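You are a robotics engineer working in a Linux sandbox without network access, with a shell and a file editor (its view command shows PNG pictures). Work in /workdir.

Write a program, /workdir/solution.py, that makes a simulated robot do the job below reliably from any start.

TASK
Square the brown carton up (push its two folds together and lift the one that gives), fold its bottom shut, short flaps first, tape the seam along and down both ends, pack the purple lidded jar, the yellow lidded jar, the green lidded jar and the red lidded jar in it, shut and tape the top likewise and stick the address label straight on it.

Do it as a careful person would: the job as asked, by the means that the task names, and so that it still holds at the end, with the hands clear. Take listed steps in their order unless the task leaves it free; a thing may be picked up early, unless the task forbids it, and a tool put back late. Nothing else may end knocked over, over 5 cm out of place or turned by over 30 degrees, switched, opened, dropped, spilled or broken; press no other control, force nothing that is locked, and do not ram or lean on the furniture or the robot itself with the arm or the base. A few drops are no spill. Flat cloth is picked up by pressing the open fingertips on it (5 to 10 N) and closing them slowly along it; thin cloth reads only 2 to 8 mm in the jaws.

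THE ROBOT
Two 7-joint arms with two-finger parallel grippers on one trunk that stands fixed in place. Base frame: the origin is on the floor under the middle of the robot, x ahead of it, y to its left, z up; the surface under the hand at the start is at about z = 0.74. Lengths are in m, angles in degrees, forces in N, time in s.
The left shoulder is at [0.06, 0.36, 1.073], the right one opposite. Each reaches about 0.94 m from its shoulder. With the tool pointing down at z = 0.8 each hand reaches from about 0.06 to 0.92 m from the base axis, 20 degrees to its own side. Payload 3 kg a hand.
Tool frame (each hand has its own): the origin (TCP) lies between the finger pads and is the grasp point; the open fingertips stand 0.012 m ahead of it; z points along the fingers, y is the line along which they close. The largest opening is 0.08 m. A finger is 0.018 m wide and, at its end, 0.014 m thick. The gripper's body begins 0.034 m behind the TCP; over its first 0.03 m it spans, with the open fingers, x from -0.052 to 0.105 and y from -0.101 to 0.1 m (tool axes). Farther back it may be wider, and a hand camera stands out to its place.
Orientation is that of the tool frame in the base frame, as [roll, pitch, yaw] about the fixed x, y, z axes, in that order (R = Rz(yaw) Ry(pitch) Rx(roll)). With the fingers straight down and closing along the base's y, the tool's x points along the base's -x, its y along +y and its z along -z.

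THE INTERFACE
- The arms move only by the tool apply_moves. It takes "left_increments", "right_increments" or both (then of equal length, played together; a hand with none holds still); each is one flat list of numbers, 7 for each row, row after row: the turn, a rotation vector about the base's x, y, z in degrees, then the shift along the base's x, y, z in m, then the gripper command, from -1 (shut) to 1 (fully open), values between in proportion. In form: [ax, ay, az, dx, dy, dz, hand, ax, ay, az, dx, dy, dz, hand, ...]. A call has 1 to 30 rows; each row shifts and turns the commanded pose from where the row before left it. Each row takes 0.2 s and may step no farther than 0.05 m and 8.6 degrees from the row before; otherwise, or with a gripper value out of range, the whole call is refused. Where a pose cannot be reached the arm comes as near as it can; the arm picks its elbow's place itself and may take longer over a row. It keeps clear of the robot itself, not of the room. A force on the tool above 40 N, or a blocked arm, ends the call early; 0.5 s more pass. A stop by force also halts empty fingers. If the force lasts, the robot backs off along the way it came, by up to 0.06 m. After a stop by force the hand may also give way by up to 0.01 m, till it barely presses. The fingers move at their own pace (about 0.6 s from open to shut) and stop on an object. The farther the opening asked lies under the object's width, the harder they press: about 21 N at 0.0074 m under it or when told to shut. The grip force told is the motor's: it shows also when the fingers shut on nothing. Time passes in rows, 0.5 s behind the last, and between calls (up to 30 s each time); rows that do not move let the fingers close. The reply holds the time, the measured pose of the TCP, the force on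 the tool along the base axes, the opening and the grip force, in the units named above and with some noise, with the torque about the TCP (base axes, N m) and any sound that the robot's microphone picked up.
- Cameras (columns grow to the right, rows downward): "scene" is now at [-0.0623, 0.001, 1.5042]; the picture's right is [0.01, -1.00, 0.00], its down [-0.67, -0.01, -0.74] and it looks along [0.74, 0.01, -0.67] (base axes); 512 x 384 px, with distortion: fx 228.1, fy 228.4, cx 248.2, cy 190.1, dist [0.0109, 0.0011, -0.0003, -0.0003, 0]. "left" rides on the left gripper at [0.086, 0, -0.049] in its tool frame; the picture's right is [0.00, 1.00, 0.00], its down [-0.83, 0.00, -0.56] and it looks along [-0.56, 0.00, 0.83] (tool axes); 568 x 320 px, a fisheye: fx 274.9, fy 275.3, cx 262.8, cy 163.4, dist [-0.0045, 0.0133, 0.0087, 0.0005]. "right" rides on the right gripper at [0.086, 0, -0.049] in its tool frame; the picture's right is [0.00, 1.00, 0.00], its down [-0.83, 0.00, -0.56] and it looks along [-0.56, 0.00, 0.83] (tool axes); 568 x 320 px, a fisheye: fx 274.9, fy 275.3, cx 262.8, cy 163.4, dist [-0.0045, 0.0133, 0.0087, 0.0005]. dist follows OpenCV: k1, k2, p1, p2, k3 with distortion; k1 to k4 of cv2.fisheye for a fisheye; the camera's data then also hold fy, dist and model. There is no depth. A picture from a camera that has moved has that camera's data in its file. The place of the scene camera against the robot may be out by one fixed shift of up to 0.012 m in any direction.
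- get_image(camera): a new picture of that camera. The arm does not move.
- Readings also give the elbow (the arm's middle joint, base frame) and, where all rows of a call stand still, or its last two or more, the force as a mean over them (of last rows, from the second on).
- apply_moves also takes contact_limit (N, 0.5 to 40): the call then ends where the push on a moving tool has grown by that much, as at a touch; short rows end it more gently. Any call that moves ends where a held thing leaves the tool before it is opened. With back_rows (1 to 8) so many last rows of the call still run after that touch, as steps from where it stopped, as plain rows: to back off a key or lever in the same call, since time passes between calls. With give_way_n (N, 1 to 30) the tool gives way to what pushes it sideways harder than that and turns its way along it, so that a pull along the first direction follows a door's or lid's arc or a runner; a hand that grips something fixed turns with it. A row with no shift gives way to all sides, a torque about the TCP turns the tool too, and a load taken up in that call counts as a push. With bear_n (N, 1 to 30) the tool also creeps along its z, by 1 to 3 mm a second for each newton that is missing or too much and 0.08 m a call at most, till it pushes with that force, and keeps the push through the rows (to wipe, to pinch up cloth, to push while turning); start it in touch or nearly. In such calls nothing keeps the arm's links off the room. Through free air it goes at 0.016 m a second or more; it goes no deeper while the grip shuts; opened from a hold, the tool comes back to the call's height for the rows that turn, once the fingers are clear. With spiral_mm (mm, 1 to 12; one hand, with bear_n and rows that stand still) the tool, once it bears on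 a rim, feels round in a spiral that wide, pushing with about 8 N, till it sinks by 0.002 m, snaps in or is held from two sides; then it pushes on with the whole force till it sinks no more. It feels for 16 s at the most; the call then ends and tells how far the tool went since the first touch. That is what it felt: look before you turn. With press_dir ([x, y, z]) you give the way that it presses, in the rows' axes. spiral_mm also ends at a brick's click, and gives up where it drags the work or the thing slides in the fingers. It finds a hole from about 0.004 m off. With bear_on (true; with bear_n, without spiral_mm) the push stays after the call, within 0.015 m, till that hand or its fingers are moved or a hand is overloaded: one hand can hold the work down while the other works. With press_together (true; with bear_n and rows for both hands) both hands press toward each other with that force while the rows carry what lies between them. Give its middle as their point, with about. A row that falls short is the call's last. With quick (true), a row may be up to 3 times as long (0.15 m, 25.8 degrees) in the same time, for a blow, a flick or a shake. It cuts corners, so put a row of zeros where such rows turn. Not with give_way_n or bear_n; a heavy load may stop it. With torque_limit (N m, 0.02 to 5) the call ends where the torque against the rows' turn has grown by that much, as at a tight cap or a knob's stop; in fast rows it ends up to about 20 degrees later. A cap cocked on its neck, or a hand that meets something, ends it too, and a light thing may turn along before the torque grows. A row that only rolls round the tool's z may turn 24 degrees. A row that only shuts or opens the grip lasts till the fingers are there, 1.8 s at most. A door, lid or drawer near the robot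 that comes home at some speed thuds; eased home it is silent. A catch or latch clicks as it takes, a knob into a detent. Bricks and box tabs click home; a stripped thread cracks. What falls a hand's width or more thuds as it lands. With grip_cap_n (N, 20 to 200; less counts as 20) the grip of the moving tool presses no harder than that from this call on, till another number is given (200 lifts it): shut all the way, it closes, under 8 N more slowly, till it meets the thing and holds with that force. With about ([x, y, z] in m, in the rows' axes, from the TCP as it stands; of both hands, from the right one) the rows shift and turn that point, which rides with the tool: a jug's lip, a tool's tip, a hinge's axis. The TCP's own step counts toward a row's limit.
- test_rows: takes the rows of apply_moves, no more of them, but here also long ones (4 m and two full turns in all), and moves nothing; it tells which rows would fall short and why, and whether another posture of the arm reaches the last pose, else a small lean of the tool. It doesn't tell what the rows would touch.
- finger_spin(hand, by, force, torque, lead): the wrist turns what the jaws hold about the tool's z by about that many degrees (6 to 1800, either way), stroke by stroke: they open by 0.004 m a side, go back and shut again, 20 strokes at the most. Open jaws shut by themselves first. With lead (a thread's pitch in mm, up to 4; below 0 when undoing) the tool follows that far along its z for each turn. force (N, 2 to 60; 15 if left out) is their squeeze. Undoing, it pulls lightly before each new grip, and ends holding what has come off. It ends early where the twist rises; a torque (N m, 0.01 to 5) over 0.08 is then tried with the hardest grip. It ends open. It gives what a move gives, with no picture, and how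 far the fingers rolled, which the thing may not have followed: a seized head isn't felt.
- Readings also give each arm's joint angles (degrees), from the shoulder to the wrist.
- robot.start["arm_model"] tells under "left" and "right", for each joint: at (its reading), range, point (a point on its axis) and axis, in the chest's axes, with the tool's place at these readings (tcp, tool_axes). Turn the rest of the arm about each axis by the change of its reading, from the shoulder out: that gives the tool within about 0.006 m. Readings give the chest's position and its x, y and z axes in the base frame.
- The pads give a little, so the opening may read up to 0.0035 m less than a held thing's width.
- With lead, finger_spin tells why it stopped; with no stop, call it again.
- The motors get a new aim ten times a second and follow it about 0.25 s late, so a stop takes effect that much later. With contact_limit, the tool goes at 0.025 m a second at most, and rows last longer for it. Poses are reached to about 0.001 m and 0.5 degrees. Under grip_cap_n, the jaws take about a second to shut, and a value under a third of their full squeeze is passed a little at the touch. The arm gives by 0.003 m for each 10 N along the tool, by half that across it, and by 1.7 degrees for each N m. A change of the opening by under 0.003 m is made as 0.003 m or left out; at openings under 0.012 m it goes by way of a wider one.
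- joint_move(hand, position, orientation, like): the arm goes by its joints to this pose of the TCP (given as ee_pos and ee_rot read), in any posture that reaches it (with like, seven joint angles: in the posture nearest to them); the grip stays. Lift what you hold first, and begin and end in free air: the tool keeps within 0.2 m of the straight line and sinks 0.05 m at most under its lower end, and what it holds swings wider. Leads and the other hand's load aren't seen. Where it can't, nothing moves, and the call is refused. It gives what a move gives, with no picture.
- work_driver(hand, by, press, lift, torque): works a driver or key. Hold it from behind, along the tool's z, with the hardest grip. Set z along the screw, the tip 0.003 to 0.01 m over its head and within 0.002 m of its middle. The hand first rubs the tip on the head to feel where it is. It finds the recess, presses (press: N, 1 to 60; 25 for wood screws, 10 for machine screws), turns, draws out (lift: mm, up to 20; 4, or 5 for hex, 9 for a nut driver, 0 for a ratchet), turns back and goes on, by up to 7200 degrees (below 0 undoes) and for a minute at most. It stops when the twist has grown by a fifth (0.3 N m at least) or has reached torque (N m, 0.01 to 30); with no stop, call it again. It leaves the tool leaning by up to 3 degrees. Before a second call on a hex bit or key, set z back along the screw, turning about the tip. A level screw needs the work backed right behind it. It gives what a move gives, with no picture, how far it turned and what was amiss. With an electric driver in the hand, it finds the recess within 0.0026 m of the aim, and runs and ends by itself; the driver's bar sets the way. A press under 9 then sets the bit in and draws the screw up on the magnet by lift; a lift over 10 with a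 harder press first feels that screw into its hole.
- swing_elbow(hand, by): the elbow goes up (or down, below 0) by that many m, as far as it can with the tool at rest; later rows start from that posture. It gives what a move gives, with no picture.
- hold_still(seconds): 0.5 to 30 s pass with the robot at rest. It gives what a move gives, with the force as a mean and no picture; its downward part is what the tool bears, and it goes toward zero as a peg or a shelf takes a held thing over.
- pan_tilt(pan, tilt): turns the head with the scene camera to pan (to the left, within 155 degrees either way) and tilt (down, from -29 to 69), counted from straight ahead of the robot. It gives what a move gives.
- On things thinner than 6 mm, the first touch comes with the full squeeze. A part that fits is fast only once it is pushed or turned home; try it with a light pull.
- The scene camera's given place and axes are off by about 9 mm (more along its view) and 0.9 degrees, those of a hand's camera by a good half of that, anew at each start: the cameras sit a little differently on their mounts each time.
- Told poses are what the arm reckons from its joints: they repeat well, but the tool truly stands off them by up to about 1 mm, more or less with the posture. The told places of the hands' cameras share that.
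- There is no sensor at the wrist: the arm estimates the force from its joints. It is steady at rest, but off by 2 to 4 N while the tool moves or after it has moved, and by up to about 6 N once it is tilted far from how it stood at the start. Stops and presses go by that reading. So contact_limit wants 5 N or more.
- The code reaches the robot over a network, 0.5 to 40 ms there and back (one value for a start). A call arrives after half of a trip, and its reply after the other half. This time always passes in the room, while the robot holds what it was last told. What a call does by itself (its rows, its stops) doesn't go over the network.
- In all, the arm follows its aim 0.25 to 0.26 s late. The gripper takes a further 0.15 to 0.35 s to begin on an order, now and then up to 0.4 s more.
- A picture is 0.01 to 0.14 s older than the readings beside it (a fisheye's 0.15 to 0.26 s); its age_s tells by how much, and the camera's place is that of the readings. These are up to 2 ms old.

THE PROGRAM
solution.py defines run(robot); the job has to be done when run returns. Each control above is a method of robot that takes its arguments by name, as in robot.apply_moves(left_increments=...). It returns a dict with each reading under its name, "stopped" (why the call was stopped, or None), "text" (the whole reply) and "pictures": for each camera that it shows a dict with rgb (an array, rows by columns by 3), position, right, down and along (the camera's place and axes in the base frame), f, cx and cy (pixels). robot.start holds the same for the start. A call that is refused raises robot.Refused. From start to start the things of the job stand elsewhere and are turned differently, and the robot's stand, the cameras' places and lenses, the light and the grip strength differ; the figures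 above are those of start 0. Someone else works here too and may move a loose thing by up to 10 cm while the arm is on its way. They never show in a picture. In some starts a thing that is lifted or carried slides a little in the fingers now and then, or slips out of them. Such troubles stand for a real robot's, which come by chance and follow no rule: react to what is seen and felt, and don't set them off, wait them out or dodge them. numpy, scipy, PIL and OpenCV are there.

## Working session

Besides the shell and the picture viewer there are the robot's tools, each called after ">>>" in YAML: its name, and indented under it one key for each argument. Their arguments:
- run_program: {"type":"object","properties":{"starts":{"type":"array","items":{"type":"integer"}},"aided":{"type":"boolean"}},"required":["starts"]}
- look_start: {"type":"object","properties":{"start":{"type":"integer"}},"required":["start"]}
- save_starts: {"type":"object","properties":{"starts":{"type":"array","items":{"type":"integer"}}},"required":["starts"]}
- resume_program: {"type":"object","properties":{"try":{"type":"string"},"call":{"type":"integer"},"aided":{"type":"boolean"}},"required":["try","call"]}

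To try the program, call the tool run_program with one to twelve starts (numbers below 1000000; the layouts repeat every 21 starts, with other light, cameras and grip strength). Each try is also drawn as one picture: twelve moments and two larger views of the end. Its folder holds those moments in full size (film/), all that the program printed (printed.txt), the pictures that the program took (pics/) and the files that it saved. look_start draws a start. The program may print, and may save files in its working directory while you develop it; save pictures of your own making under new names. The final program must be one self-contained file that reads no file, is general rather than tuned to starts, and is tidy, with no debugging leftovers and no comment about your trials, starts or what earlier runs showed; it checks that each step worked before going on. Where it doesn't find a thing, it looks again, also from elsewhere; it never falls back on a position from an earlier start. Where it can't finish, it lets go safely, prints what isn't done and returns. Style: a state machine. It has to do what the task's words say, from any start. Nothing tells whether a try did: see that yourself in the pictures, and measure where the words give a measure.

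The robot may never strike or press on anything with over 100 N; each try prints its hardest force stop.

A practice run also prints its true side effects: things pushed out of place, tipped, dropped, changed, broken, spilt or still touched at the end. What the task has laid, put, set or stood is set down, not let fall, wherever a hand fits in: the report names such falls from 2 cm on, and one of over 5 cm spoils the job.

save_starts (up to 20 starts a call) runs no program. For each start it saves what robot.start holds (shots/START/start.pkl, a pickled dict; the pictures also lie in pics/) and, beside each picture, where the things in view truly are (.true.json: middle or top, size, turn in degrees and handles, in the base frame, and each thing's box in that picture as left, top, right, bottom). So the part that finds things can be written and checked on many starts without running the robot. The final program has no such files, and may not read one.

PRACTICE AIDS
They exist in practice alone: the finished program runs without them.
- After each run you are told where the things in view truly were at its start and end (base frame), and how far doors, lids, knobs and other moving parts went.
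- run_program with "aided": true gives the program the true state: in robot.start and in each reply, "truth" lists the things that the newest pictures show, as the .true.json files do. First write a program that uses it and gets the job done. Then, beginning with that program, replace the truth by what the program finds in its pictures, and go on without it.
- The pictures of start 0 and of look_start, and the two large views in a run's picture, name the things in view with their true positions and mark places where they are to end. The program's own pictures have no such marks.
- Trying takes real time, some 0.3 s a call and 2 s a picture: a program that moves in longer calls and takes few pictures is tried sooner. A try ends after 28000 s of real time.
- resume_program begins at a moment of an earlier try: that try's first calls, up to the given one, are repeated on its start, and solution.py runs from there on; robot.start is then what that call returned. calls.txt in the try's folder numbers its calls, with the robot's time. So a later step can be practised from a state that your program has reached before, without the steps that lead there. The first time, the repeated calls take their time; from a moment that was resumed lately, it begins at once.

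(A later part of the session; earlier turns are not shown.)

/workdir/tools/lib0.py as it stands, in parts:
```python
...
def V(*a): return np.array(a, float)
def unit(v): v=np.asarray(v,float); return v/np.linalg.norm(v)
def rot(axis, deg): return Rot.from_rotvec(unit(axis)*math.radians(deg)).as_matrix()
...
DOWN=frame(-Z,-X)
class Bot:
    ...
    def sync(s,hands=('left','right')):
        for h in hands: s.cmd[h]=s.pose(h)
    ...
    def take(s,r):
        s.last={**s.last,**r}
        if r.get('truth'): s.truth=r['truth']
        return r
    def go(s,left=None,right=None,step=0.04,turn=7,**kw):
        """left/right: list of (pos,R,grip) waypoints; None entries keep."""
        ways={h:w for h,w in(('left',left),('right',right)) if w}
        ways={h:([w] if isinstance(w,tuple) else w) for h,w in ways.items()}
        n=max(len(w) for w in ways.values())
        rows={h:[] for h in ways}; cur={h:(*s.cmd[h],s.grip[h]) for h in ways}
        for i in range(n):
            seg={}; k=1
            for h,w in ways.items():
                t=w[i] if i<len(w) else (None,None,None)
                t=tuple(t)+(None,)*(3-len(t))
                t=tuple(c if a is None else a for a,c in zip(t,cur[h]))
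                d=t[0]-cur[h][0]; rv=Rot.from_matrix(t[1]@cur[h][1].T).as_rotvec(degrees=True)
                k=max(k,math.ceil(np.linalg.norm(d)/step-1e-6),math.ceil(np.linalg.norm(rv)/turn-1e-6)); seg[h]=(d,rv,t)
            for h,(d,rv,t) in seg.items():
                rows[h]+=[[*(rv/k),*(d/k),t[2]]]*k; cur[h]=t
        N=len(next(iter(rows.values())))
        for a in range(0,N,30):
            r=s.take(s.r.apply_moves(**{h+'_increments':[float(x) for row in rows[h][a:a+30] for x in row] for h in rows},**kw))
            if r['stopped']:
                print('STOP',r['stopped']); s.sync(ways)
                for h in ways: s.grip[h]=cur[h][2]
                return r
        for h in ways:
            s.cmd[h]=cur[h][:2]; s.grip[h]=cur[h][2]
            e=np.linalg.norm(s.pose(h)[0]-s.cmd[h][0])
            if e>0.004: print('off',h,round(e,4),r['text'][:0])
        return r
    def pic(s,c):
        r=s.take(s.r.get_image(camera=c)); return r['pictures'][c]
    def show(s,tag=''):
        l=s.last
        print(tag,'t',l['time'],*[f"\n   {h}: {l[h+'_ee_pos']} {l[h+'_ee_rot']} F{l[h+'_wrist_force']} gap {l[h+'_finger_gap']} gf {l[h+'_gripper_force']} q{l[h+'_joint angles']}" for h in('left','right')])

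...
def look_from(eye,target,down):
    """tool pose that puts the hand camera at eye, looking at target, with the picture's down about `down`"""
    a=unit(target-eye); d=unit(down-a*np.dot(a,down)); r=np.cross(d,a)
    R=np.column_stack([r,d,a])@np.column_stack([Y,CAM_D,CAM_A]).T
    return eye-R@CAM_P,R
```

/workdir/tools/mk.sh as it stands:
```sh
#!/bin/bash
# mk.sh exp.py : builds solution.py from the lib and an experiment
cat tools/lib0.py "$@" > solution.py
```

>>> run_program:
  starts: [19]
  aided: true

```text
start 19: the program ran to its end; ended at 24 s after 20 calls; force stops 0; side effects: none; picture: runs/004_start19/film.png
truly, at the start (base frame, m): brown carton middle [0.75, 0.02, 0.742], turned -90.0 degrees; purple lidded jar middle [0.762, 0.29, 0.782], turned -98.0 degrees; brown carton inside top [0.705, 0.02, 0.813], turned -90.0 degrees; yellow lidded jar middle [0.762, 0.2, 0.782], turned -80.0 degrees; green lidded jar middle [0.848, 0.29, 0.782], turned -85.0 degrees; red lidded jar middle [0.848, 0.2, 0.782], turned -102.0 degrees; address label middle [0.859, -0.31, 0.815], turned -90.0 degrees; brown carton back bottom flap middle [0.664, -0.12, 0.751], turned to 0.0 degrees (shut 90.0, open 0.0); brown carton back wall middle [0.75, -0.12, 0.751], turned to 178.0 degrees (shut 90.0, open 0.0); brown carton front bottom flap middle [0.664, 0.02, 0.742], turned to 0.0 degrees (shut 90.0, open 0.0); brown carton left bottom flap middle [0.668, 0.045, 0.748], turned to 0.0 degrees (shut 90.0, open 0.0); parcel board middle [0.805, 0.245, 0.745], turned -90.0 degrees
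truly, at the end (base frame, m): brown carton middle [0.75, 0.02, 0.742], turned -90.0 degrees; purple lidded jar middle [0.762, 0.29, 0.782], turned -98.0 degrees; brown carton inside top [0.705, 0.02, 0.813], turned -90.0 degrees; yellow lidded jar middle [0.762, 0.2, 0.782], turned -80.0 degrees; green lidded jar middle [0.848, 0.29, 0.782], turned -85.0 degrees; red lidded jar middle [0.848, 0.2, 0.782], turned -102.0 degrees; address label middle [0.859, -0.31, 0.815], turned -90.0 degrees; red tape gun middle [0.745, -0.425, 0.769], turned 10.0 degrees; parcel board middle [0.805, 0.245, 0.745], turned -90.0 degrees
truly, parts that move: brown carton back bottom flap turns from 90 (shut) to 0 (open) degrees: 0 at the start, 0 to 0 on the way, 0 at the end; brown carton back wall turns from 90 (shut) to 0 (open) degrees: 178 at the start, 178 to 178 on the way, 178 at the end; brown carton front bottom flap turns from 90 (shut) to 0 (open) degrees: 0 at the start, 0 to 0 on the way, 0 at the end; brown carton left bottom flap turns from 90 (shut) to 0 (open) degrees: 0 at the start, 0 to 0 on the way, 0 at the end; brown carton back top flap turns from 90 (shut) to 0 (open) degrees: 0 at the start, 0 to 0 on the way, 0 at the end; brown carton left wall turns from 90 (shut) to 0 (open) degrees: 2 at the start, 2 to 2 on the way, 2 at the end; brown carton left top flap turns from 90 (shut) to 0 (open) degrees: 0 at the start, 0 to 0 on the way, 0 at the end; brown carton front top flap turns from 90 (shut) to 0 (open) degrees: 0 at the start, 0 to 0 on the way, 0 at the end
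eft_joint angles: [-1.1, -6.4, -0.1, 122.7, 0.0, 63.7, -1.3]
left_elbow: [0.107, 0.3611, 1.3961]
right_ee_pos: [0.8565, 0.0381, 0.9836]
right_ee_rot: [-179.9, 31.2, 179.9]
right_wrist_force: [-1.3, -2.1, -1.1]
right_wrist_torque: [0.26, -0.35, 0.05]
right_finger_gap: 0.08
right_gripper_force: 0.0
right_joint angles: [29.0, 71.0, -0.1, 27.2, -17.8, 55.2, 35.8]
right_elbow: [0.3452, -0.202, 1.098]
right hand out of reach, approached as far as the arm can: row 10 (row 10: the arm is stretched; short by 0.003 m and 0.0 degrees)
right joints allow a turn about the tool's z of: [90.0, -250.0]
chest position: [0.0001, -0.0001, 1.073]
chest axes: [[1.0, 0.0, -0.0001], [0.0, 1.0, 0.0001], [0.0001, -0.0001, 1.0]]
head pan, tilt: [0.8, 33.2]
[]
time: 5.5
left_ee_pos: [0.5757, 0.3714, 1.0927]
left_ee_rot: [-180.0, 0.0, 180.0]
left_wrist_force: [0.7, -1.2, -0.3]
left_wrist_torque: [0.06, 0.24, 0.01]
left_finger_gap: 0.08
left_gripper_force: 0.1
left_joint angles: [-1.1, -6.3, -0.1, 122.6, 0.0, 63.7, -1.3]
left_elbow: [0.107, 0.3611, 1.3961]
right_ee_pos: [0.8562, -0.1218, 0.9832]
right_ee_rot: [179.9, 31.2, -180.0]
right_wrist_force: [-1.1, 0.6, -0.4]
right_wrist_torque: [0.02, -0.33, -0.06]
right_finger_gap: 0.08
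right_gripper_force: 0.0
right_joint angles: [15.7, 44.3, 2.1, 75.7, -19.4, 31.3, 30.9]
right_elbow: [0.3278, -0.2812, 1.2421]
right joints allow a turn about the tool's z of: [120.0, -260.0]
chest position: [0.0, 0.0002, 1.073]
chest axes: [[1.0, 0.0, 0.0], [0.0, 1.0, -0.0001], [0.0, 0.0001, 1.0]]
head pan, tilt: [0.8, 33.2]
[]
time: 6.8
left_ee_pos: [0.5758, 0.3716, 1.0926]
left_ee_rot: [-180.0, 0.0, 180.0]
left_wrist_force: [0.9, 0.6, 1.3]
left_wrist_torque: [-0.02, 0.16, -0.1]
left_finger_gap: 0.08
left_gripper_force: 0.1
left_joint angles: [-1.1, -6.3, -0.1, 122.7, 0.0, 63.7, -1.2]
left_elbow: [0.107, 0.3611, 1.3961]
right_ee_pos: [0.8566, -0.0515, 0.9237]
right_ee_rot: [-179.9, 31.1, 180.0]
right_wrist_force: [-1.1, -0.6, -1.3]
right_wrist_torque: [0.17, -0.19, 0.08]
right_finger_gap: 0.08
right_gripper_force: 0.0
right_joint angles: [22.3, 54.9, -0.4, 65.4, -20.9, 32.3, 37.2]
right_elbow: [0.343, -0.244, 1.187]
right joints allow a turn about the tool's z of: [100.0, -260.0]
chest position: [0.0001, 0.0002, 1.073]
chest axes: [[1.0, 0.0001, -0.0001], [-0.0001, 1.0, -0.0001], [0.0001, 0.0001, 1.0]]
head pan, tilt: [0.8, 33.2]
[]
off right 0.0041 
off right 0.0795 
off right 0.0801 
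off right 0.0795 
off right 0.0798 
off right 0.0802 
off right 0.0807
```

```bash
cd /workdir; ls runs/004_start19 runs/004_start19/pics runs/004_start19/film; cat runs/004_start19/calls.txt | cut -c1-200; cat > tools/mont.py <<'E'
import sys,cv2,numpy as np
# mont.py out cols scale files... (suffix :r rotates 180)
out,cols,sc=sys.argv[1],int(sys.argv[2]),float(sys.argv[3])
ims=[]
for f in sys.argv[4:]:
    r=f.endswith(':r'); f=f[:-2] if r else f
    im=cv2.imread(f)
    if r: im=im[::-1,::-1].copy()
    im=cv2.resize(im,None,fx=sc,fy=sc,interpolation=cv2.INTER_CUBIC if sc>1 else cv2.INTER_AREA)
    cv2.putText(im,f.split('/')[-1][:-4],(3,12),0,0.45,(0,255,255),1)
    ims.append(im)
H=max(i.shape[0] for i in ims);W=max(i.shape[1] for i in ims)
ims=[cv2.copyMakeBorder(i,0,H-i.shape[0],0,W-i.shape[1],0) for i in ims]
while len(ims)%cols: ims.append(ims[0]*0)
cv2.imwrite(out,np.vstack([np.hstack(ims[i:i+cols]) for i in range(0,len(ims),cols)]))
E
P=runs/004_start19/pics; F=($(ls $P/*right.png)); echo ${F[@]}; python3 tools/mont.py tmp/a.png 1 2.2 ${F[1]}:r ${F[2]}:r ${F[3]}:r
```

```text
runs/004_start19:
calls.txt
film
film.png
pics
printed.txt
solution.py

runs/004_start19/film:
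00_0s.png
01_6s.png
02_6s.png
03_12s.png
04_12s.png
05_17s.png
06_17s.png
07_24s.png
08_24s.png
09_24s.png
10_24s.png
11_24s.png

runs/004_start19/pics:
000_left.json
000_left.png
000_right.json
000_right.png
000_scene.json
000_scene.png
003_right.json
003_right.png
006_right.json
006_right.png
008_right.json
008_right.png
012_right.json
012_right.png
014_right.json
014_right.png
018_right.json
018_right.png
021_right.json
021_right.png
024_scene.json
024_scene.png
1 0.9 s apply_moves
2 3.9 s apply_moves
3 3.9 s get_image
4 5.5 s apply_moves
5 5.5 s get_image
6 6.8 s apply_moves
7 6.8 s get_image
8 9.3 s apply_moves
9 11.6 s apply_moves
10 11.6 s get_image
11 12.6 s apply_moves
12 12.7 s get_image
13 15.5 s apply_moves
14 17.2 s apply_moves
15 17.2 s get_image
16 18.9 s apply_moves
17 21.0 s apply_moves
18 21.0 s get_image
19 23.5 s apply_moves
20 23.5 s get_image
runs/004_start19/pics/000_right.png runs/004_start19/pics/003_right.png runs/004_start19/pics/006_right.png runs/004_start19/pics/008_right.png runs/004_start19/pics/012_right.png runs/004_start19/pics/014_right.png runs/004_start19/pics/018_right.png runs/004_start19/pics/021_right.png
```

View /workdir/tmp/a.png

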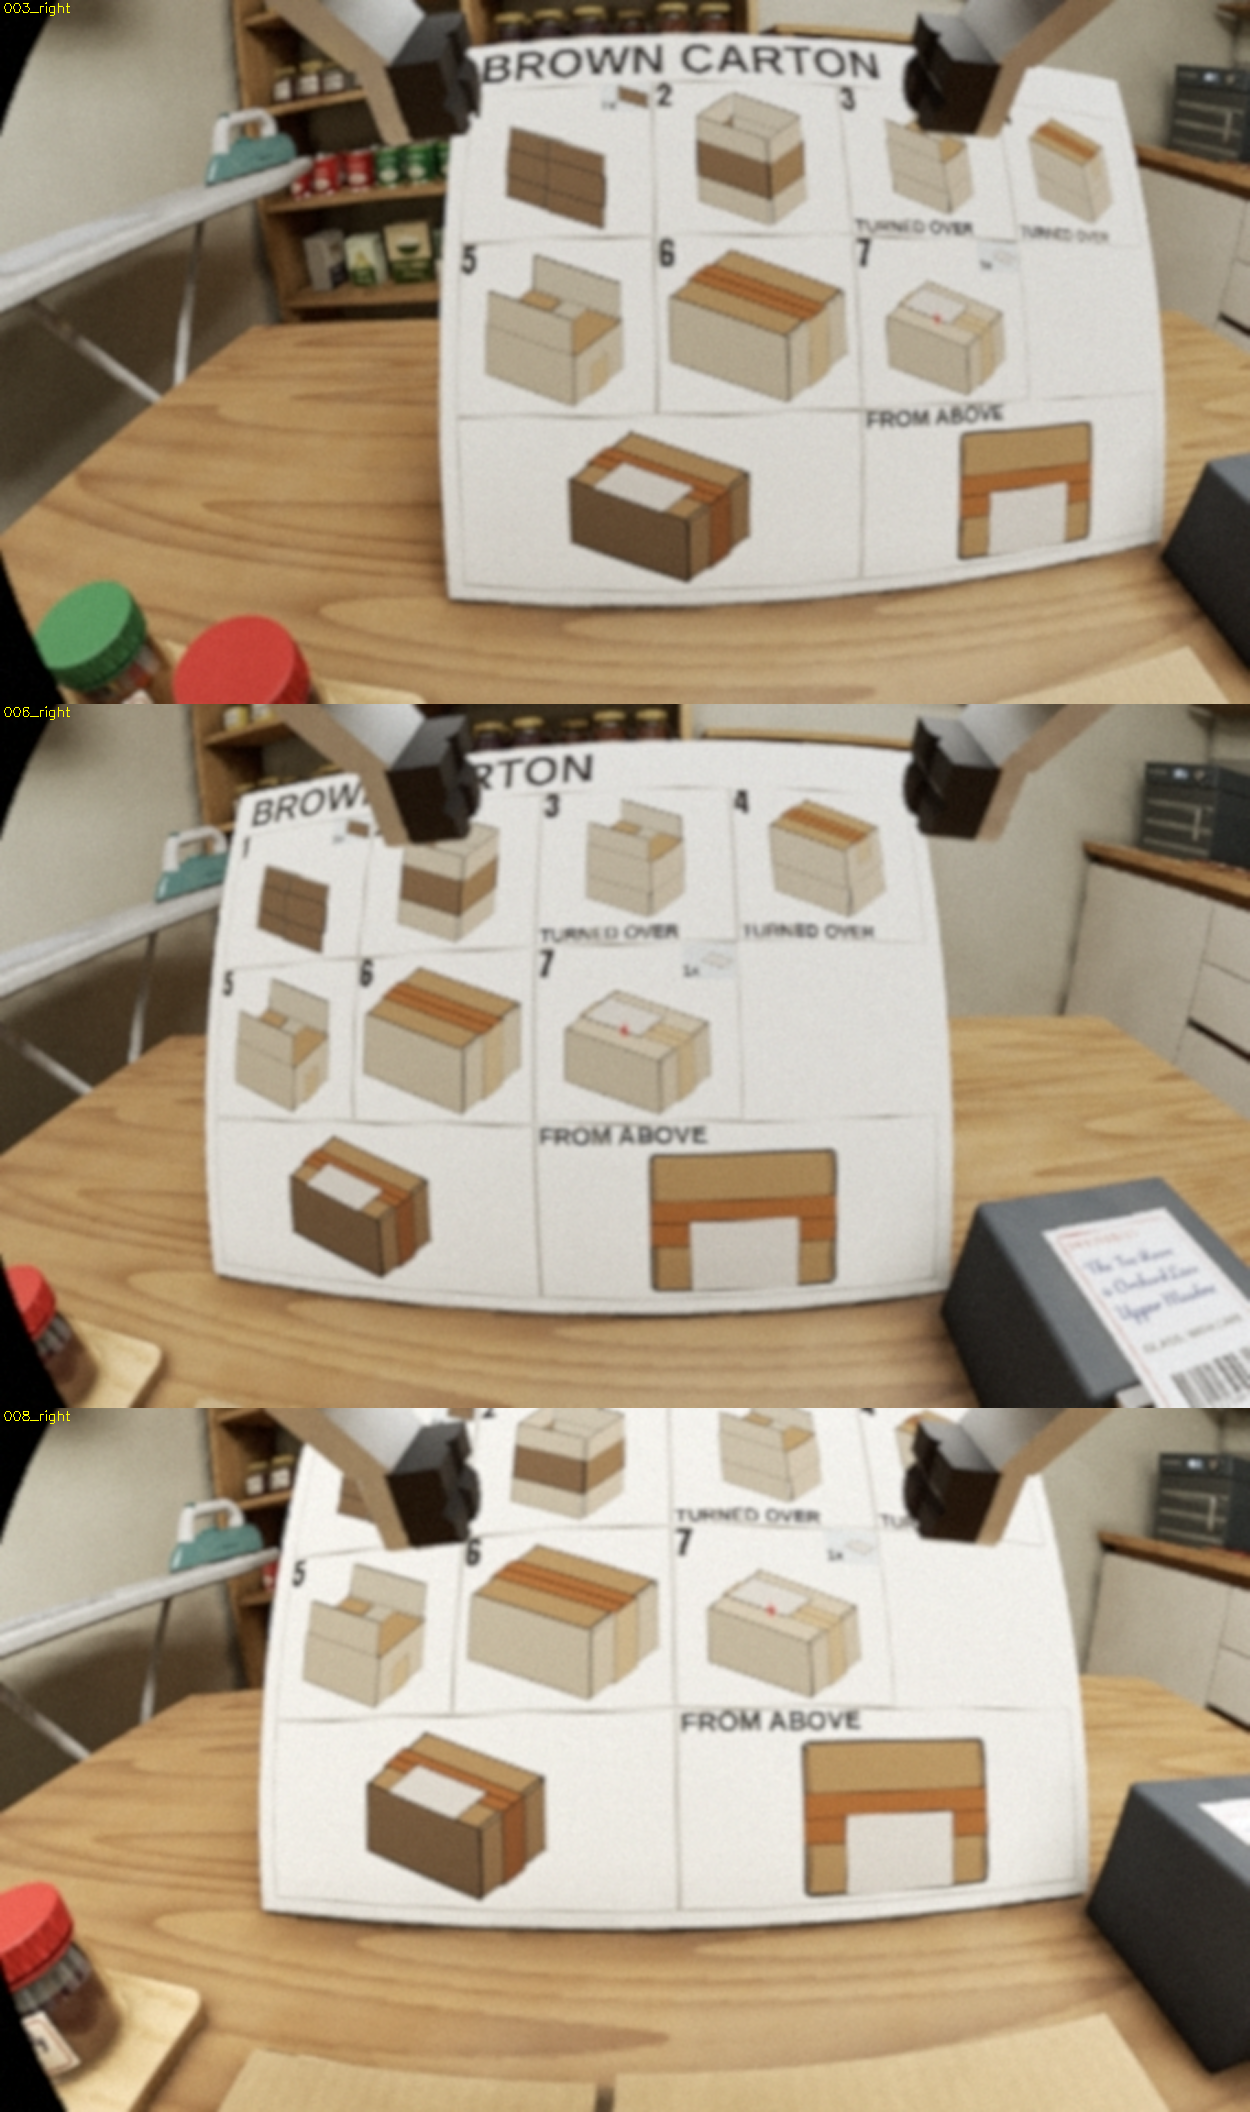

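```bash
cd /workdir; P=runs/004_start19/pics; F=($(ls $P/*right.png)); python3 tools/mont.py tmp/a.png 2 1.6 ${F[4]}:r ${F[5]}:r ${F[6]}:r ${F[7]}:r; python3 -c "
import cv2;print(cv2.imread('runs/004_start19/film.png').shape,cv2.imread('runs/004_start19/film/00_0s.png').shape)"
```

```text
(1000, 1280, 3) (400, 640, 3)
```

View /workdir/tmp/a.png

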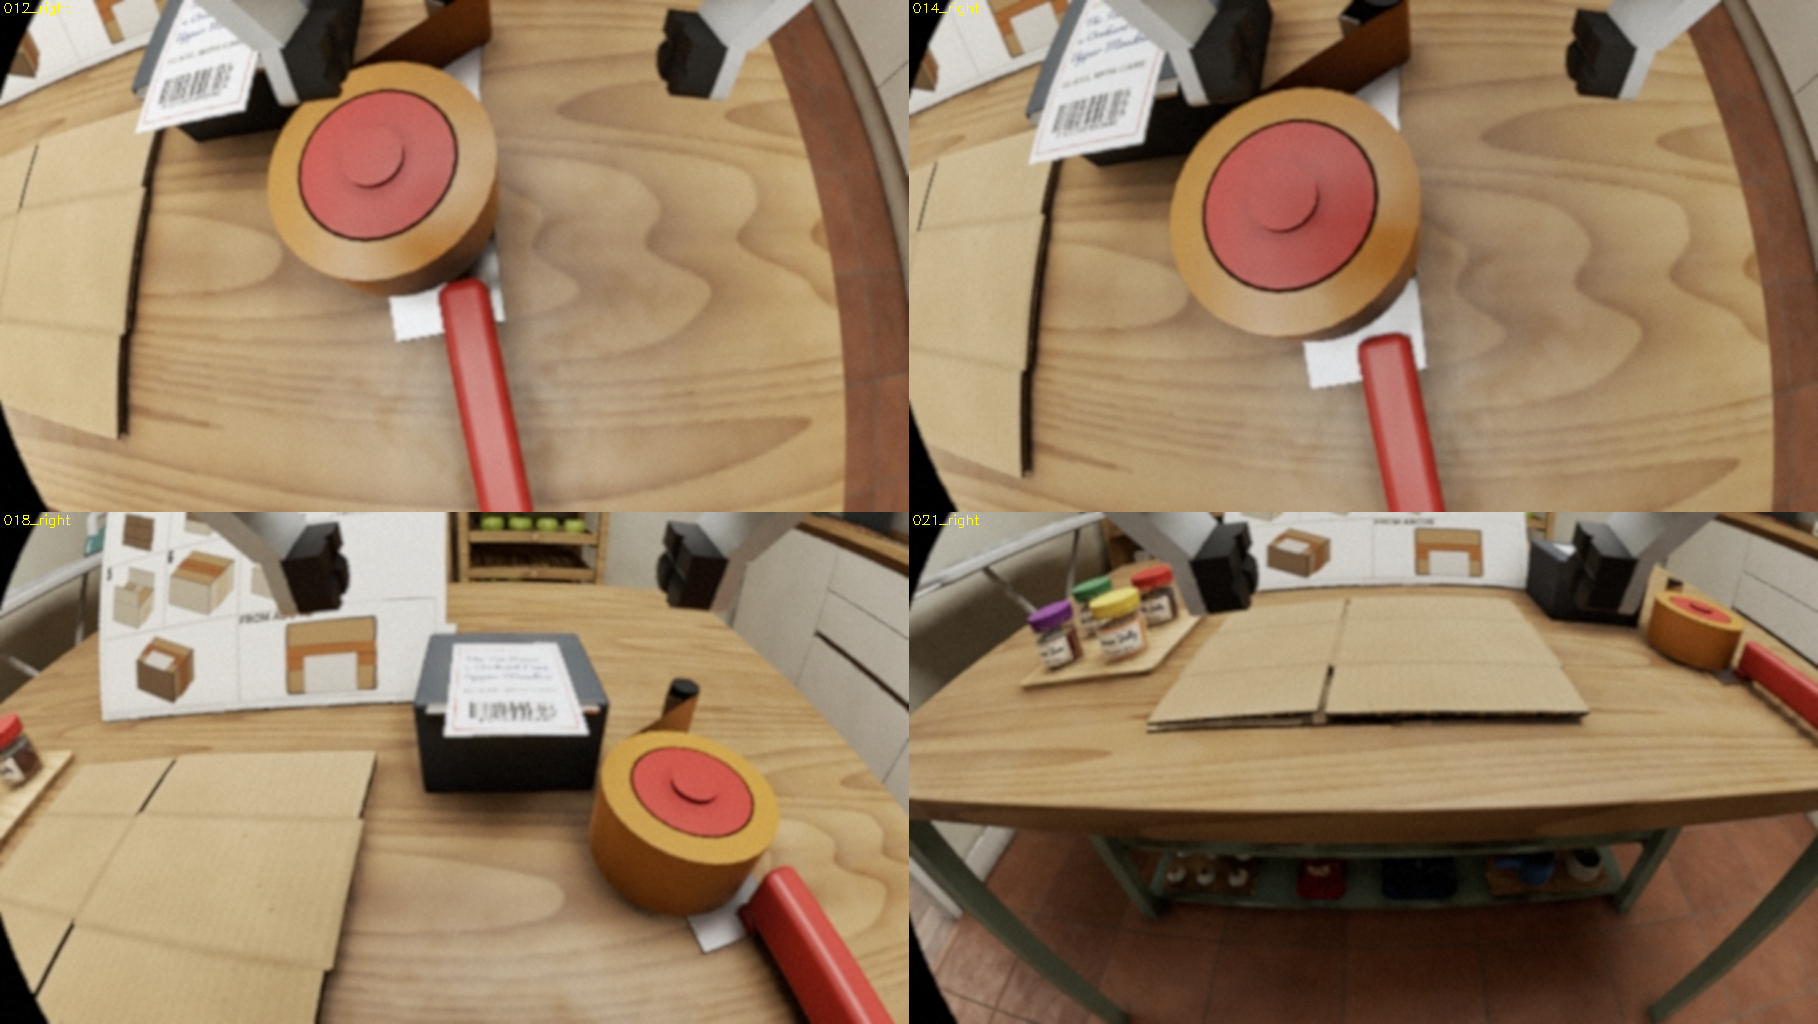

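View /workdir/runs/004_start19/film.png

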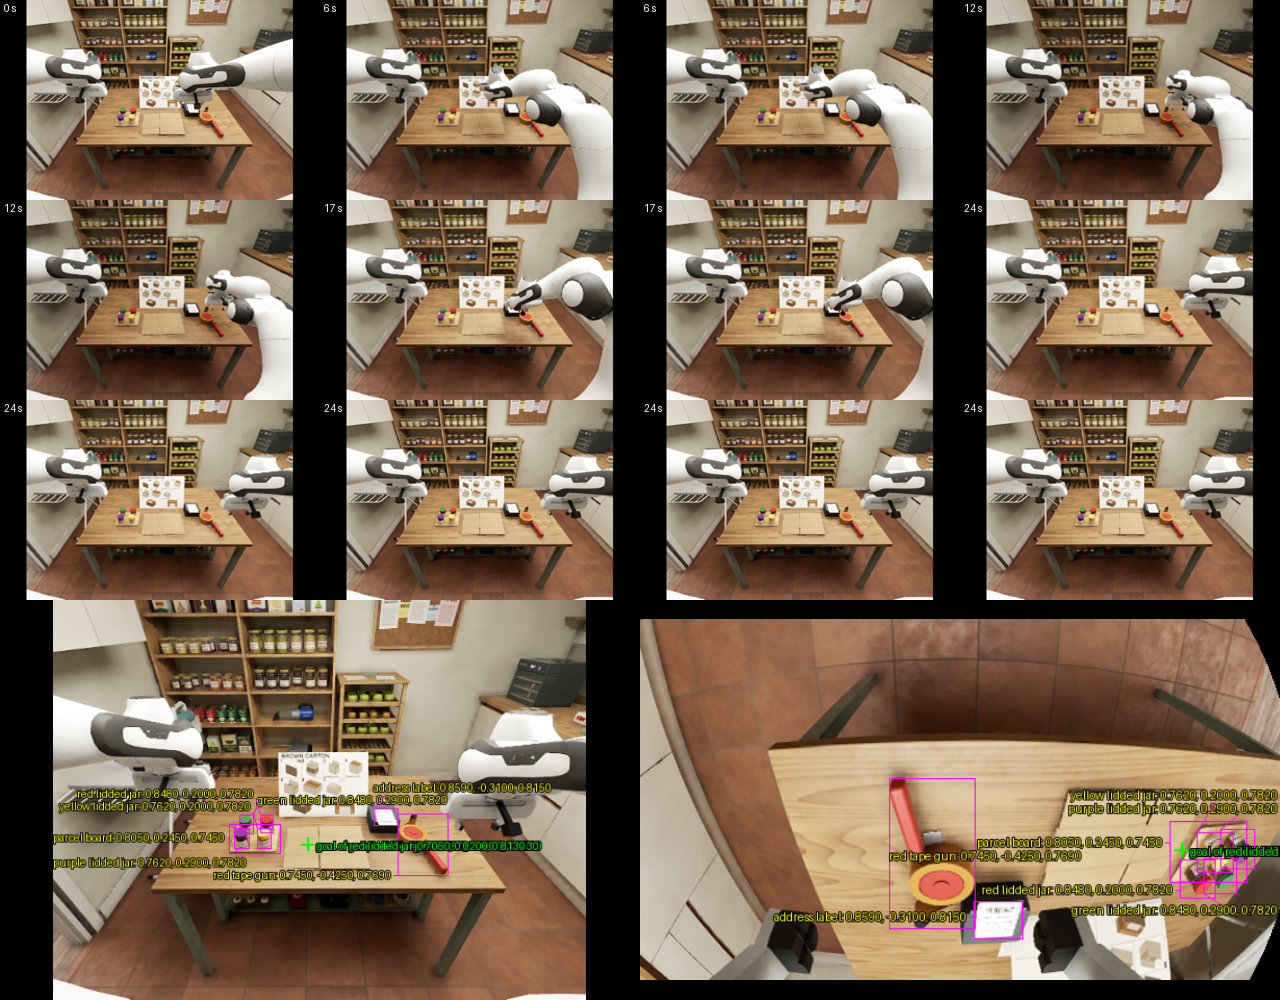

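```bash
cd /workdir; cat > tools/kin.py <<'E'
import pickle,numpy as np,math,sys
sys.path.insert(0,'/workdir/tools')
from lib0 import *
AM=pickle.load(open('/workdir/shots/0/start.pkl','rb'))['arm_model']
CH=V(0,0,1.073)
def rod(a,t):
    K=np.array([[0,-a[2],a[1]],[a[2],0,-a[0]],[-a[1],a[0],0]]); return np.eye(3)+math.sin(t)*K+(1-math.cos(t))*K@K
M={h:dict(at=V(*m['at']),lo=V(*[r[0] for r in m['range']]),hi=V(*[r[1] for r in m['range']]),P=np.array(m['point']),A=np.array([unit(a) for a in m['axis']]),tcp=V(*m['tcp']),R=np.array(m['tool_axes']).T) for h,m in AM.items()}
def fk(h,q):
    m=M[h]; R=np.eye(3); t=np.zeros(3); P=[];A=[]
    for i in range(7):
        P.append(R@m['P'][i]+t+CH); A.append(R@m['A'][i])
        Ri=rod(m['A'][i],math.radians(q[i]-m['at'][i]))
        t=t+R@(m['P'][i]-Ri@m['P'][i]); R=R@Ri
    return R@m['tcp']+t+CH,R@m['R'],np.array(P),np.array(A)
def ik(h,p,R,q0,it=80,center=0.05):
    m=M[h]; q=np.array(q0,float); mid=(m['lo']+m['hi'])/2; rg=(m['hi']-m['lo'])/2
    for k in range(it):
        pp,RR,P,A=fk(h,q)
        e=np.r_[p-pp,0.3*Rot.from_matrix(R@RR.T).as_rotvec()]
        J=np.vstack([np.cross(A,pp-P).T,0.3*A.T])
        Jp=J.T@np.linalg.inv(J@J.T+1e-4*np.eye(6))
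        u=(q-mid)/rg
        dq=Jp@e
        if k<it-10: dq+=(np.eye(7)-Jp@J)@(-center*4*u**5)
        dq*=min(1,0.3/max(1e-9,np.abs(dq).max()))
        q=np.clip(q+np.degrees(dq),m['lo'],m['hi'])
    pp,RR,P,A=fk(h,q)
    return q,np.linalg.norm(p-pp)+0.3*Rot.from_matrix(R@RR.T).magnitude()
def margin(h,q): return np.minimum(q-M[h]['lo'],M[h]['hi']-q)
HOME={'left':V(-1.1,-6.3,-0.1,122.6,0,63.7,-1.3),'right':V(8.8,1.4,4.7,113.6,0,65,13.4)}
def best(h,p,R,n=12,seed=0):
    rng=np.random.default_rng(seed); out=[]
    for i in range(n):
        q0=HOME[h]+(rng.normal(0,1,7)*[40,25,40,30,70,40,80] if i else 0)
        q,e=ik(h,p,R,np.clip(q0,M[h]['lo'],M[h]['hi']))
        if e<2e-3: out.append((margin(h,q).min(),q))
    return sorted(out,key=lambda a:-a[0])
if __name__=='__main__':
    np.set_printoptions(precision=3,suppress=True)
    print(fk('right',[29.0, 71.0, -0.1, 27.2, -17.8, 55.2, 35.8])[0],[0.8565, 0.0381, 0.9836])
    print(fk('right',[0,0,0,0,0,0,0])[:3])
    print(fk('left',[0,0,0,90,0,90,0])[:3])
E
python3 tools/kin.py
python3 - <<'E'
import re
s=open('/workdir/tools/lib0.py').read()
s=s.replace("""            if e>0.004: print('off',h,round(e,4),r['text'][:0])
""","""            short=[l for l in r['text'].split('\\n') if l.startswith(h) and 'reach' in l]
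            if short or e>0.004: print('off',h,round(e,4),short)
            if short: s.sync([h])
""")
open('/workdir/tools/lib0.py','w').write(s)
E
cat > exp/e2.py <<'E'
def run(robot):
    b=Bot(robot)
    b.go(right=(V(0.6,-0.42,1.0),DOWN),left=(V(0.5,0.3,1.05),DOWN))
    b.pic('right')
    g=[t for t in b.truth['things' ] if 'gun' in t['name']][0] if isinstance(b.truth,dict) else [t for t in b.truth if 'gun' in t['name']][0]
    print(g)
    hd=V(*g['handles'][0]); R=rot(Z,g['yaw'])@DOWN
    b.go(right=(hd+V(0,0,0.1),R)); b.pic('right')
    b.go(right=(hd,R),step=0.02); b.pic('right')
    b.go(right=[(None,None,-1)]*5); b.show('grasp')
    b.go(right=(hd+V(0,0,0.2),R),step=0.02); r=b.take(robot.hold_still(seconds=1)); print(r['text'])
    R2=rot(Z,70)@DOWN
    b.go(right=(V(0.55,-0.15,0.98),R2)); b.pic('right')
    print(b.truth)
    tip=V(0.55,-0.15,0.98)+rot(Z,70)@V(0.22,0,0)
    for eye,dn in ((V(0,0.13,0.06),-Z),(V(0.0,0.06,0.16),-Y),(V(-0.13,0.05,0.03),Z)):
        p,Rl=look_from(tip+eye,tip,-dn if eye[2]<0.1 and eye[0]==0 else dn)
        b.go(left=(p+V(-0.05,0.1,0.05),Rl)); b.go(left=(p,Rl)); b.pic('left'); b.show()
        b.go(left=(p+V(-0.05,0.1,0.05),Rl))
    b.pic('scene')
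E
tools/mk.sh exp/e2.py
```

```text
[0.856 0.039 0.985] [0.8565, 0.0381, 0.9836]
(array([-0.028, -0.36 ,  1.98 ]), array([[ 1.,  0., -0.],
       [-0.,  1.,  0.],
       [ 0., -0.,  1.]]), array([[ 0.06 , -0.36 ,  1.073],
       [ 0.06 , -0.36 ,  1.073],
       [ 0.06 , -0.36 ,  1.389],
       [ 0.143, -0.36 ,  1.389],
       [ 0.06 , -0.36 ,  1.773],
       [ 0.06 , -0.36 ,  1.773],
       [-0.028, -0.36 ,  1.88 ]]))
(array([0.614, 0.36 , 1.265]), array([[-1.,  0.,  0.],
       [ 0.,  1.,  0.],
       [-0.,  0., -1.]]), array([[0.06 , 0.36 , 1.073],
       [0.06 , 0.36 , 1.073],
       [0.06 , 0.36 , 1.389],
       [0.142, 0.36 , 1.389],
       [0.526, 0.36 , 1.472],
       [0.526, 0.36 , 1.472],
       [0.614, 0.36 , 1.365]]))
```

>>> run_program:
  starts: [19]
  aided: true

```text
start 19: the program ran to its end; ended at 31 s after 24 calls; force stops 0; side effects: tape gun is still touched; picture: runs/005_start19/film.png
truly, at the start (base frame, m): brown carton middle [0.75, 0.02, 0.742], turned -90.0 degrees; purple lidded jar middle [0.762, 0.29, 0.782], turned -98.0 degrees; brown carton inside top [0.705, 0.02, 0.813], turned -90.0 degrees; yellow lidded jar middle [0.762, 0.2, 0.782], turned -80.0 degrees; green lidded jar middle [0.848, 0.29, 0.782], turned -85.0 degrees; red lidded jar middle [0.848, 0.2, 0.782], turned -102.0 degrees; address label middle [0.859, -0.31, 0.815], turned -90.0 degrees; brown carton back bottom flap middle [0.664, -0.12, 0.751], turned to 0.0 degrees (shut 90.0, open 0.0); brown carton back wall middle [0.75, -0.12, 0.751], turned to 178.0 degrees (shut 90.0, open 0.0); brown carton front bottom flap middle [0.664, 0.02, 0.742], turned to 0.0 degrees (shut 90.0, open 0.0); brown carton left bottom flap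 middle [0.668, 0.045, 0.748], turned to 0.0 degrees (shut 90.0, open 0.0); parcel board middle [0.805, 0.245, 0.745], turned -90.0 degrees
truly, at the end (base frame, m): brown carton middle [0.752, 0.022, 0.742], turned -91.0 degrees; purple lidded jar middle [0.762, 0.29, 0.782], turned -98.0 degrees; brown carton inside top [0.707, 0.023, 0.814], turned -91.0 degrees; yellow lidded jar middle [0.762, 0.2, 0.782], turned -80.0 degrees; green lidded jar middle [0.848, 0.29, 0.782], turned -85.0 degrees; red lidded jar middle [0.848, 0.2, 0.782], turned -102.0 degrees; address label middle [0.859, -0.31, 0.815], turned -90.0 degrees; red tape gun middle [0.551, -0.095, 0.891], turned 70.0 degrees; brown carton back bottom flap middle [0.663, -0.116, 0.751], turned to 0.0 degrees (shut 90.0, open 0.0); brown carton back wall middle [0.749, -0.118, 0.751], turned to 178.0 degrees (shut 90.0, open 0.0); brown carton front bottom flap middle [0.665, 0.024, 0.742], turned to -0.0 degrees (shut 90.0, open 0.0); brown carton left bottom flap middle [0.67, 0.049, 0.748], turned to 0.0 degrees (shut 90.0, open 0.0); brown carton left wall middle [0.752, 0.047, 0.748], turned to 2.0 degrees (shut 90.0, open 0.0); brown carton back top flap middle [0.835, -0.119, 0.751], turned to 0.0 degrees (shut 90.0, open 0.0); brown carton front top flap middle [0.838, 0.02, 0.742], turned to -0.0 degrees (shut 90.0, open 0.0); brown carton left top flap middle [0.834, 0.046, 0.748], turned to 0.0 degrees (shut 90.0, open 0.0)
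truly, parts that move: brown carton back bottom flap turns from 90 (shut) to 0 (open) degrees: 0 at the start, 0 to 0 on the way, 0 at the end; brown carton back wall turns from 90 (shut) to 0 (open) degrees: 178 at the start, 178 to 178 on the way, 178 at the end; brown carton front bottom flap turns from 90 (shut) to 0 (open) degrees: 0 at the start, 0 to 0 on the way, -0 at the end; brown carton left bottom flap turns from 90 (shut) to 0 (open) degrees: 0 at the start, 0 to 0 on the way, 0 at the end; brown carton right bottom flap turns from 90 (shut) to 0 (open) degrees: -0 at the start, -0 to -0 on the way, 0 at the end; brown carton right wall turns from 90 (shut) to 0 (open) degrees: 2 at the start, 2 to 2 on the way, 2 at the end; brown carton right top flap turns from 90 (shut) to 0 (open) degrees: -0 at the start, -0 to -0 on the way, 0 at the end; brown carton back top flap turns from 90 (shut) to 0 (open) degrees: 0 at the start, 0 to 0 on the way, 0 at the end
5, -0.146, 0.75]], 'moves': 'turns', 'axis': [-0.02, -1.0, 0.0], 'pivot': [0.698, -0.117, 0.751], 'now': 0.0, 'shut_open': [90.0, 0.0]}, {'name': 'brown carton back wall', 'centre': [0.749, -0.118, 0.751], 'moves': 'turns', 'axis': [-1.0, 0.02, 0.0], 'pivot': [0.747, -0.213, 0.749], 'now': 178.0, 'shut_open': [90.0, 0.0]}, {'name': 'brown carton front bottom flap', 'centre': [0.665, 0.024, 0.742], 'handles': [[0.639, 0.055, 0.742]], 'moves': 'turns', 'axis': [0.02, 1.0, 0.0], 'pivot': [0.701, 0.023, 0.742], 'now': -0.0, 'shut_open': [90.0, 0.0]}, {'name': 'brown carton left bottom flap', 'centre': [0.67, 0.049, 0.748], 'handles': [[0.642, 0.027, 0.749]], 'moves': 'turns', 'axis': [-0.02, -1.0, 0.03], 'pivot': [0.705, 0.048, 0.748], 'now': 0.0, 'shut_open': [90.0, 0.0]}, {'name': 'brown carton left wall',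 'centre': [0.752, 0.047, 0.748], 'moves': 'turns', 'axis': [-1.0, 0.02, 0.0], 'pivot': [0.751, -0.023, 0.749], 'now': 2.0, 'shut_open': [90.0, 0.0]}, {'name': 'brown carton back top flap', 'centre': [0.835, -0.119, 0.751], 'handles': [[0.863, -0.12, 0.751]], 'moves': 'turns', 'axis': [0.02, 1.0, 0.0], 'pivot': [0.8, -0.119, 0.751], 'now': 0.0, 'shut_open': [90.0, 0.0]}, {'name': 'brown carton front top flap', 'centre': [0.838, 0.02, 0.742], 'handles': [[0.865, 0.02, 0.742]], 'moves': 'turns', 'axis': [-0.02, -1.0, 0.0], 'pivot': [0.802, 0.021, 0.742], 'now': -0.0, 'shut_open': [90.0, 0.0]}, {'name': 'brown carton left top flap', 'centre': [0.834, 0.046, 0.748], 'handles': [[0.862, 0.045, 0.748]], 'moves': 'turns', 'axis': [0.02, 1.0, -0.03], 'pivot': [0.799, 0.046, 0.748], 'now': 0.0, 'shut_open': [90.0, 0.0]}]
 t 18.1 
   left: [0.6256, 0.0879, 1.0423] [180.0, 31.0, 90.0] F[0.5, -1.3, -0.2] gap 0.08 gf 0.1 q[23.8, 11.2, -4.4, 112.5, 39.1, 52.2, -94.0] 
   right: [0.549, -0.1501, 0.9793] [-180.0, -0.2, -109.8] F[-1.6, 1.3, -4.8] gap 0.0221 gf 30.0 q[12.5, 4.1, 10.9, 128.0, -1.2, 48.1, -46.1]
 t 22.8 
   left: [0.6254, 0.0452, 1.0728] [179.9, -13.5, 90.1] F[-0.2, 1.8, -0.1] gap 0.08 gf 0.0 q[28.7, 22.1, 4.5, 87.1, -13.3, 78.5, -53.4] 
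   right: [0.5491, -0.1499, 0.9793] [-180.0, -0.2, -109.8] F[-1.8, -0.2, -3.2] gap 0.0221 gf 30.0 q[12.5, 4.1, 10.9, 128.0, -1.2, 48.1, -46.1]
 t 29.1 
   left: [0.5853, 0.0725, 1.034] [179.8, 43.5, 158.8] F[0.6, 0.9, 0.1] gap 0.08 gf 0.0 q[-82.3, -8.0, 109.4, 140.3, -10.6, -6.2, 20.1] 
   right: [0.5492, -0.1499, 0.9793] [-180.0, -0.2, -109.8] F[-1.3, 0.4, -4.6] gap 0.0221 gf 30.5 q[12.5, 4.1, 10.9, 128.0, -1.2, 48.1, -46.1]
```

```bash
cd /workdir; ls runs/*/pics | tail -22 | grep png
```

```text
000_left.png
000_right.png
000_scene.png
002_right.png
004_right.png
006_right.png
013_right.png
016_left.png
021_left.png
026_left.png
028_scene.png
```

```bash
cd /workdir; P=runs/005_start19/pics; python3 tools/mont.py tmp/a.png 3 1.15 $P/004_right.png:r $P/006_right.png:r $P/013_right.png:r $P/016_left.png:r $P/021_left.png:r $P/026_left.png:r; grep -v "^\[{" runs/005_start19/printed.txt | cut -c1-300 | head -30
```

```text
{'name': 'red tape gun', 'centre': [0.745, -0.425, 0.769], 'size': [0.307, 0.125, 0.058], 'yaw': 10.0, 'tilt': 0, 'foot_top_z': [0.74, 0.798], 'handles': [[0.656, -0.458, 0.769]]}
grasp t 7.1 
   left: [0.5003, 0.3, 1.0498] [-180.0, 0.0, 180.0] F[0.4, 0.6, 0.6] gap 0.08 gf 0.0 q[2.8, -16.4, 4.8, 139.7, 1.6, 56.6, 6.5] 
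   right: [0.6554, -0.4581, 0.7686] [-180.0, 0.0, -169.9] F[-1.1, 1.6, -1.2] gap 0.0221 gf 30.3 q[-4.1, 37.9, -5.0, 113.5, 6.4, 28.9, -23.7]
time: 11.1
left_ee_pos: [0.5004, 0.2999, 1.0497]
left_ee_rot: [-180.0, 0.0, 180.0]
left_wrist_force: [1.4, 0.2, 0.0]
left_mean force: [1.4, 0.22, 0.09]
left_wrist_torque: [-0.02, 0.28, 0.05]
left_finger_gap: 0.08
left_gripper_force: 0.0
left_joint angles: [2.8, -16.4, 4.8, 139.7, 1.6, 56.6, 6.5]
left_elbow: [0.049, 0.3542, 1.399]
right_ee_pos: [0.6555, -0.4582, 0.9685]
right_ee_rot: [179.8, -0.1, -170.0]
right_wrist_force: [-0.4, 1.4, -4.8]
right_mean force: [-0.44, 1.55, -4.73]
right_wrist_torque: [-0.22, 0.29, -0.04]
right_finger_gap: 0.0221
right_gripper_force: 30.3
right_joint angles: [-2.8, 16.1, -6.9, 113.1, 2.6, 51.1, -21.2]
right_elbow: [0.226, -0.3778, 1.3542]
chest position: [0.0001, -0.0001, 1.073]
chest axes: [[1.0, 0.0, -0.0001], [0.0, 1.0, 0.0001], [0.0001, -0.0001, 1.0]]
head pan, tilt: [0.8, 33.2]
 t 18.1 
   left: [0.6256, 0.0879, 1.0423] [180.0, 31.0, 90.0] F[0.5, -1.3, -0.2] gap 0.08 gf 0.1 q[23.8, 11.2, -4.4, 112.5, 39.1, 52.2, -94.0] 
   right: [0.549, -0.1501, 0.9793] [-180.0, -0.2, -109.8] F[-1.6, 1.3, -4.8] gap 0.0221 gf 30.0 q[12.5, 4.1, 10.9, 128.0, -1.2, 48.1, -46.1]
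 t 22.8 
```

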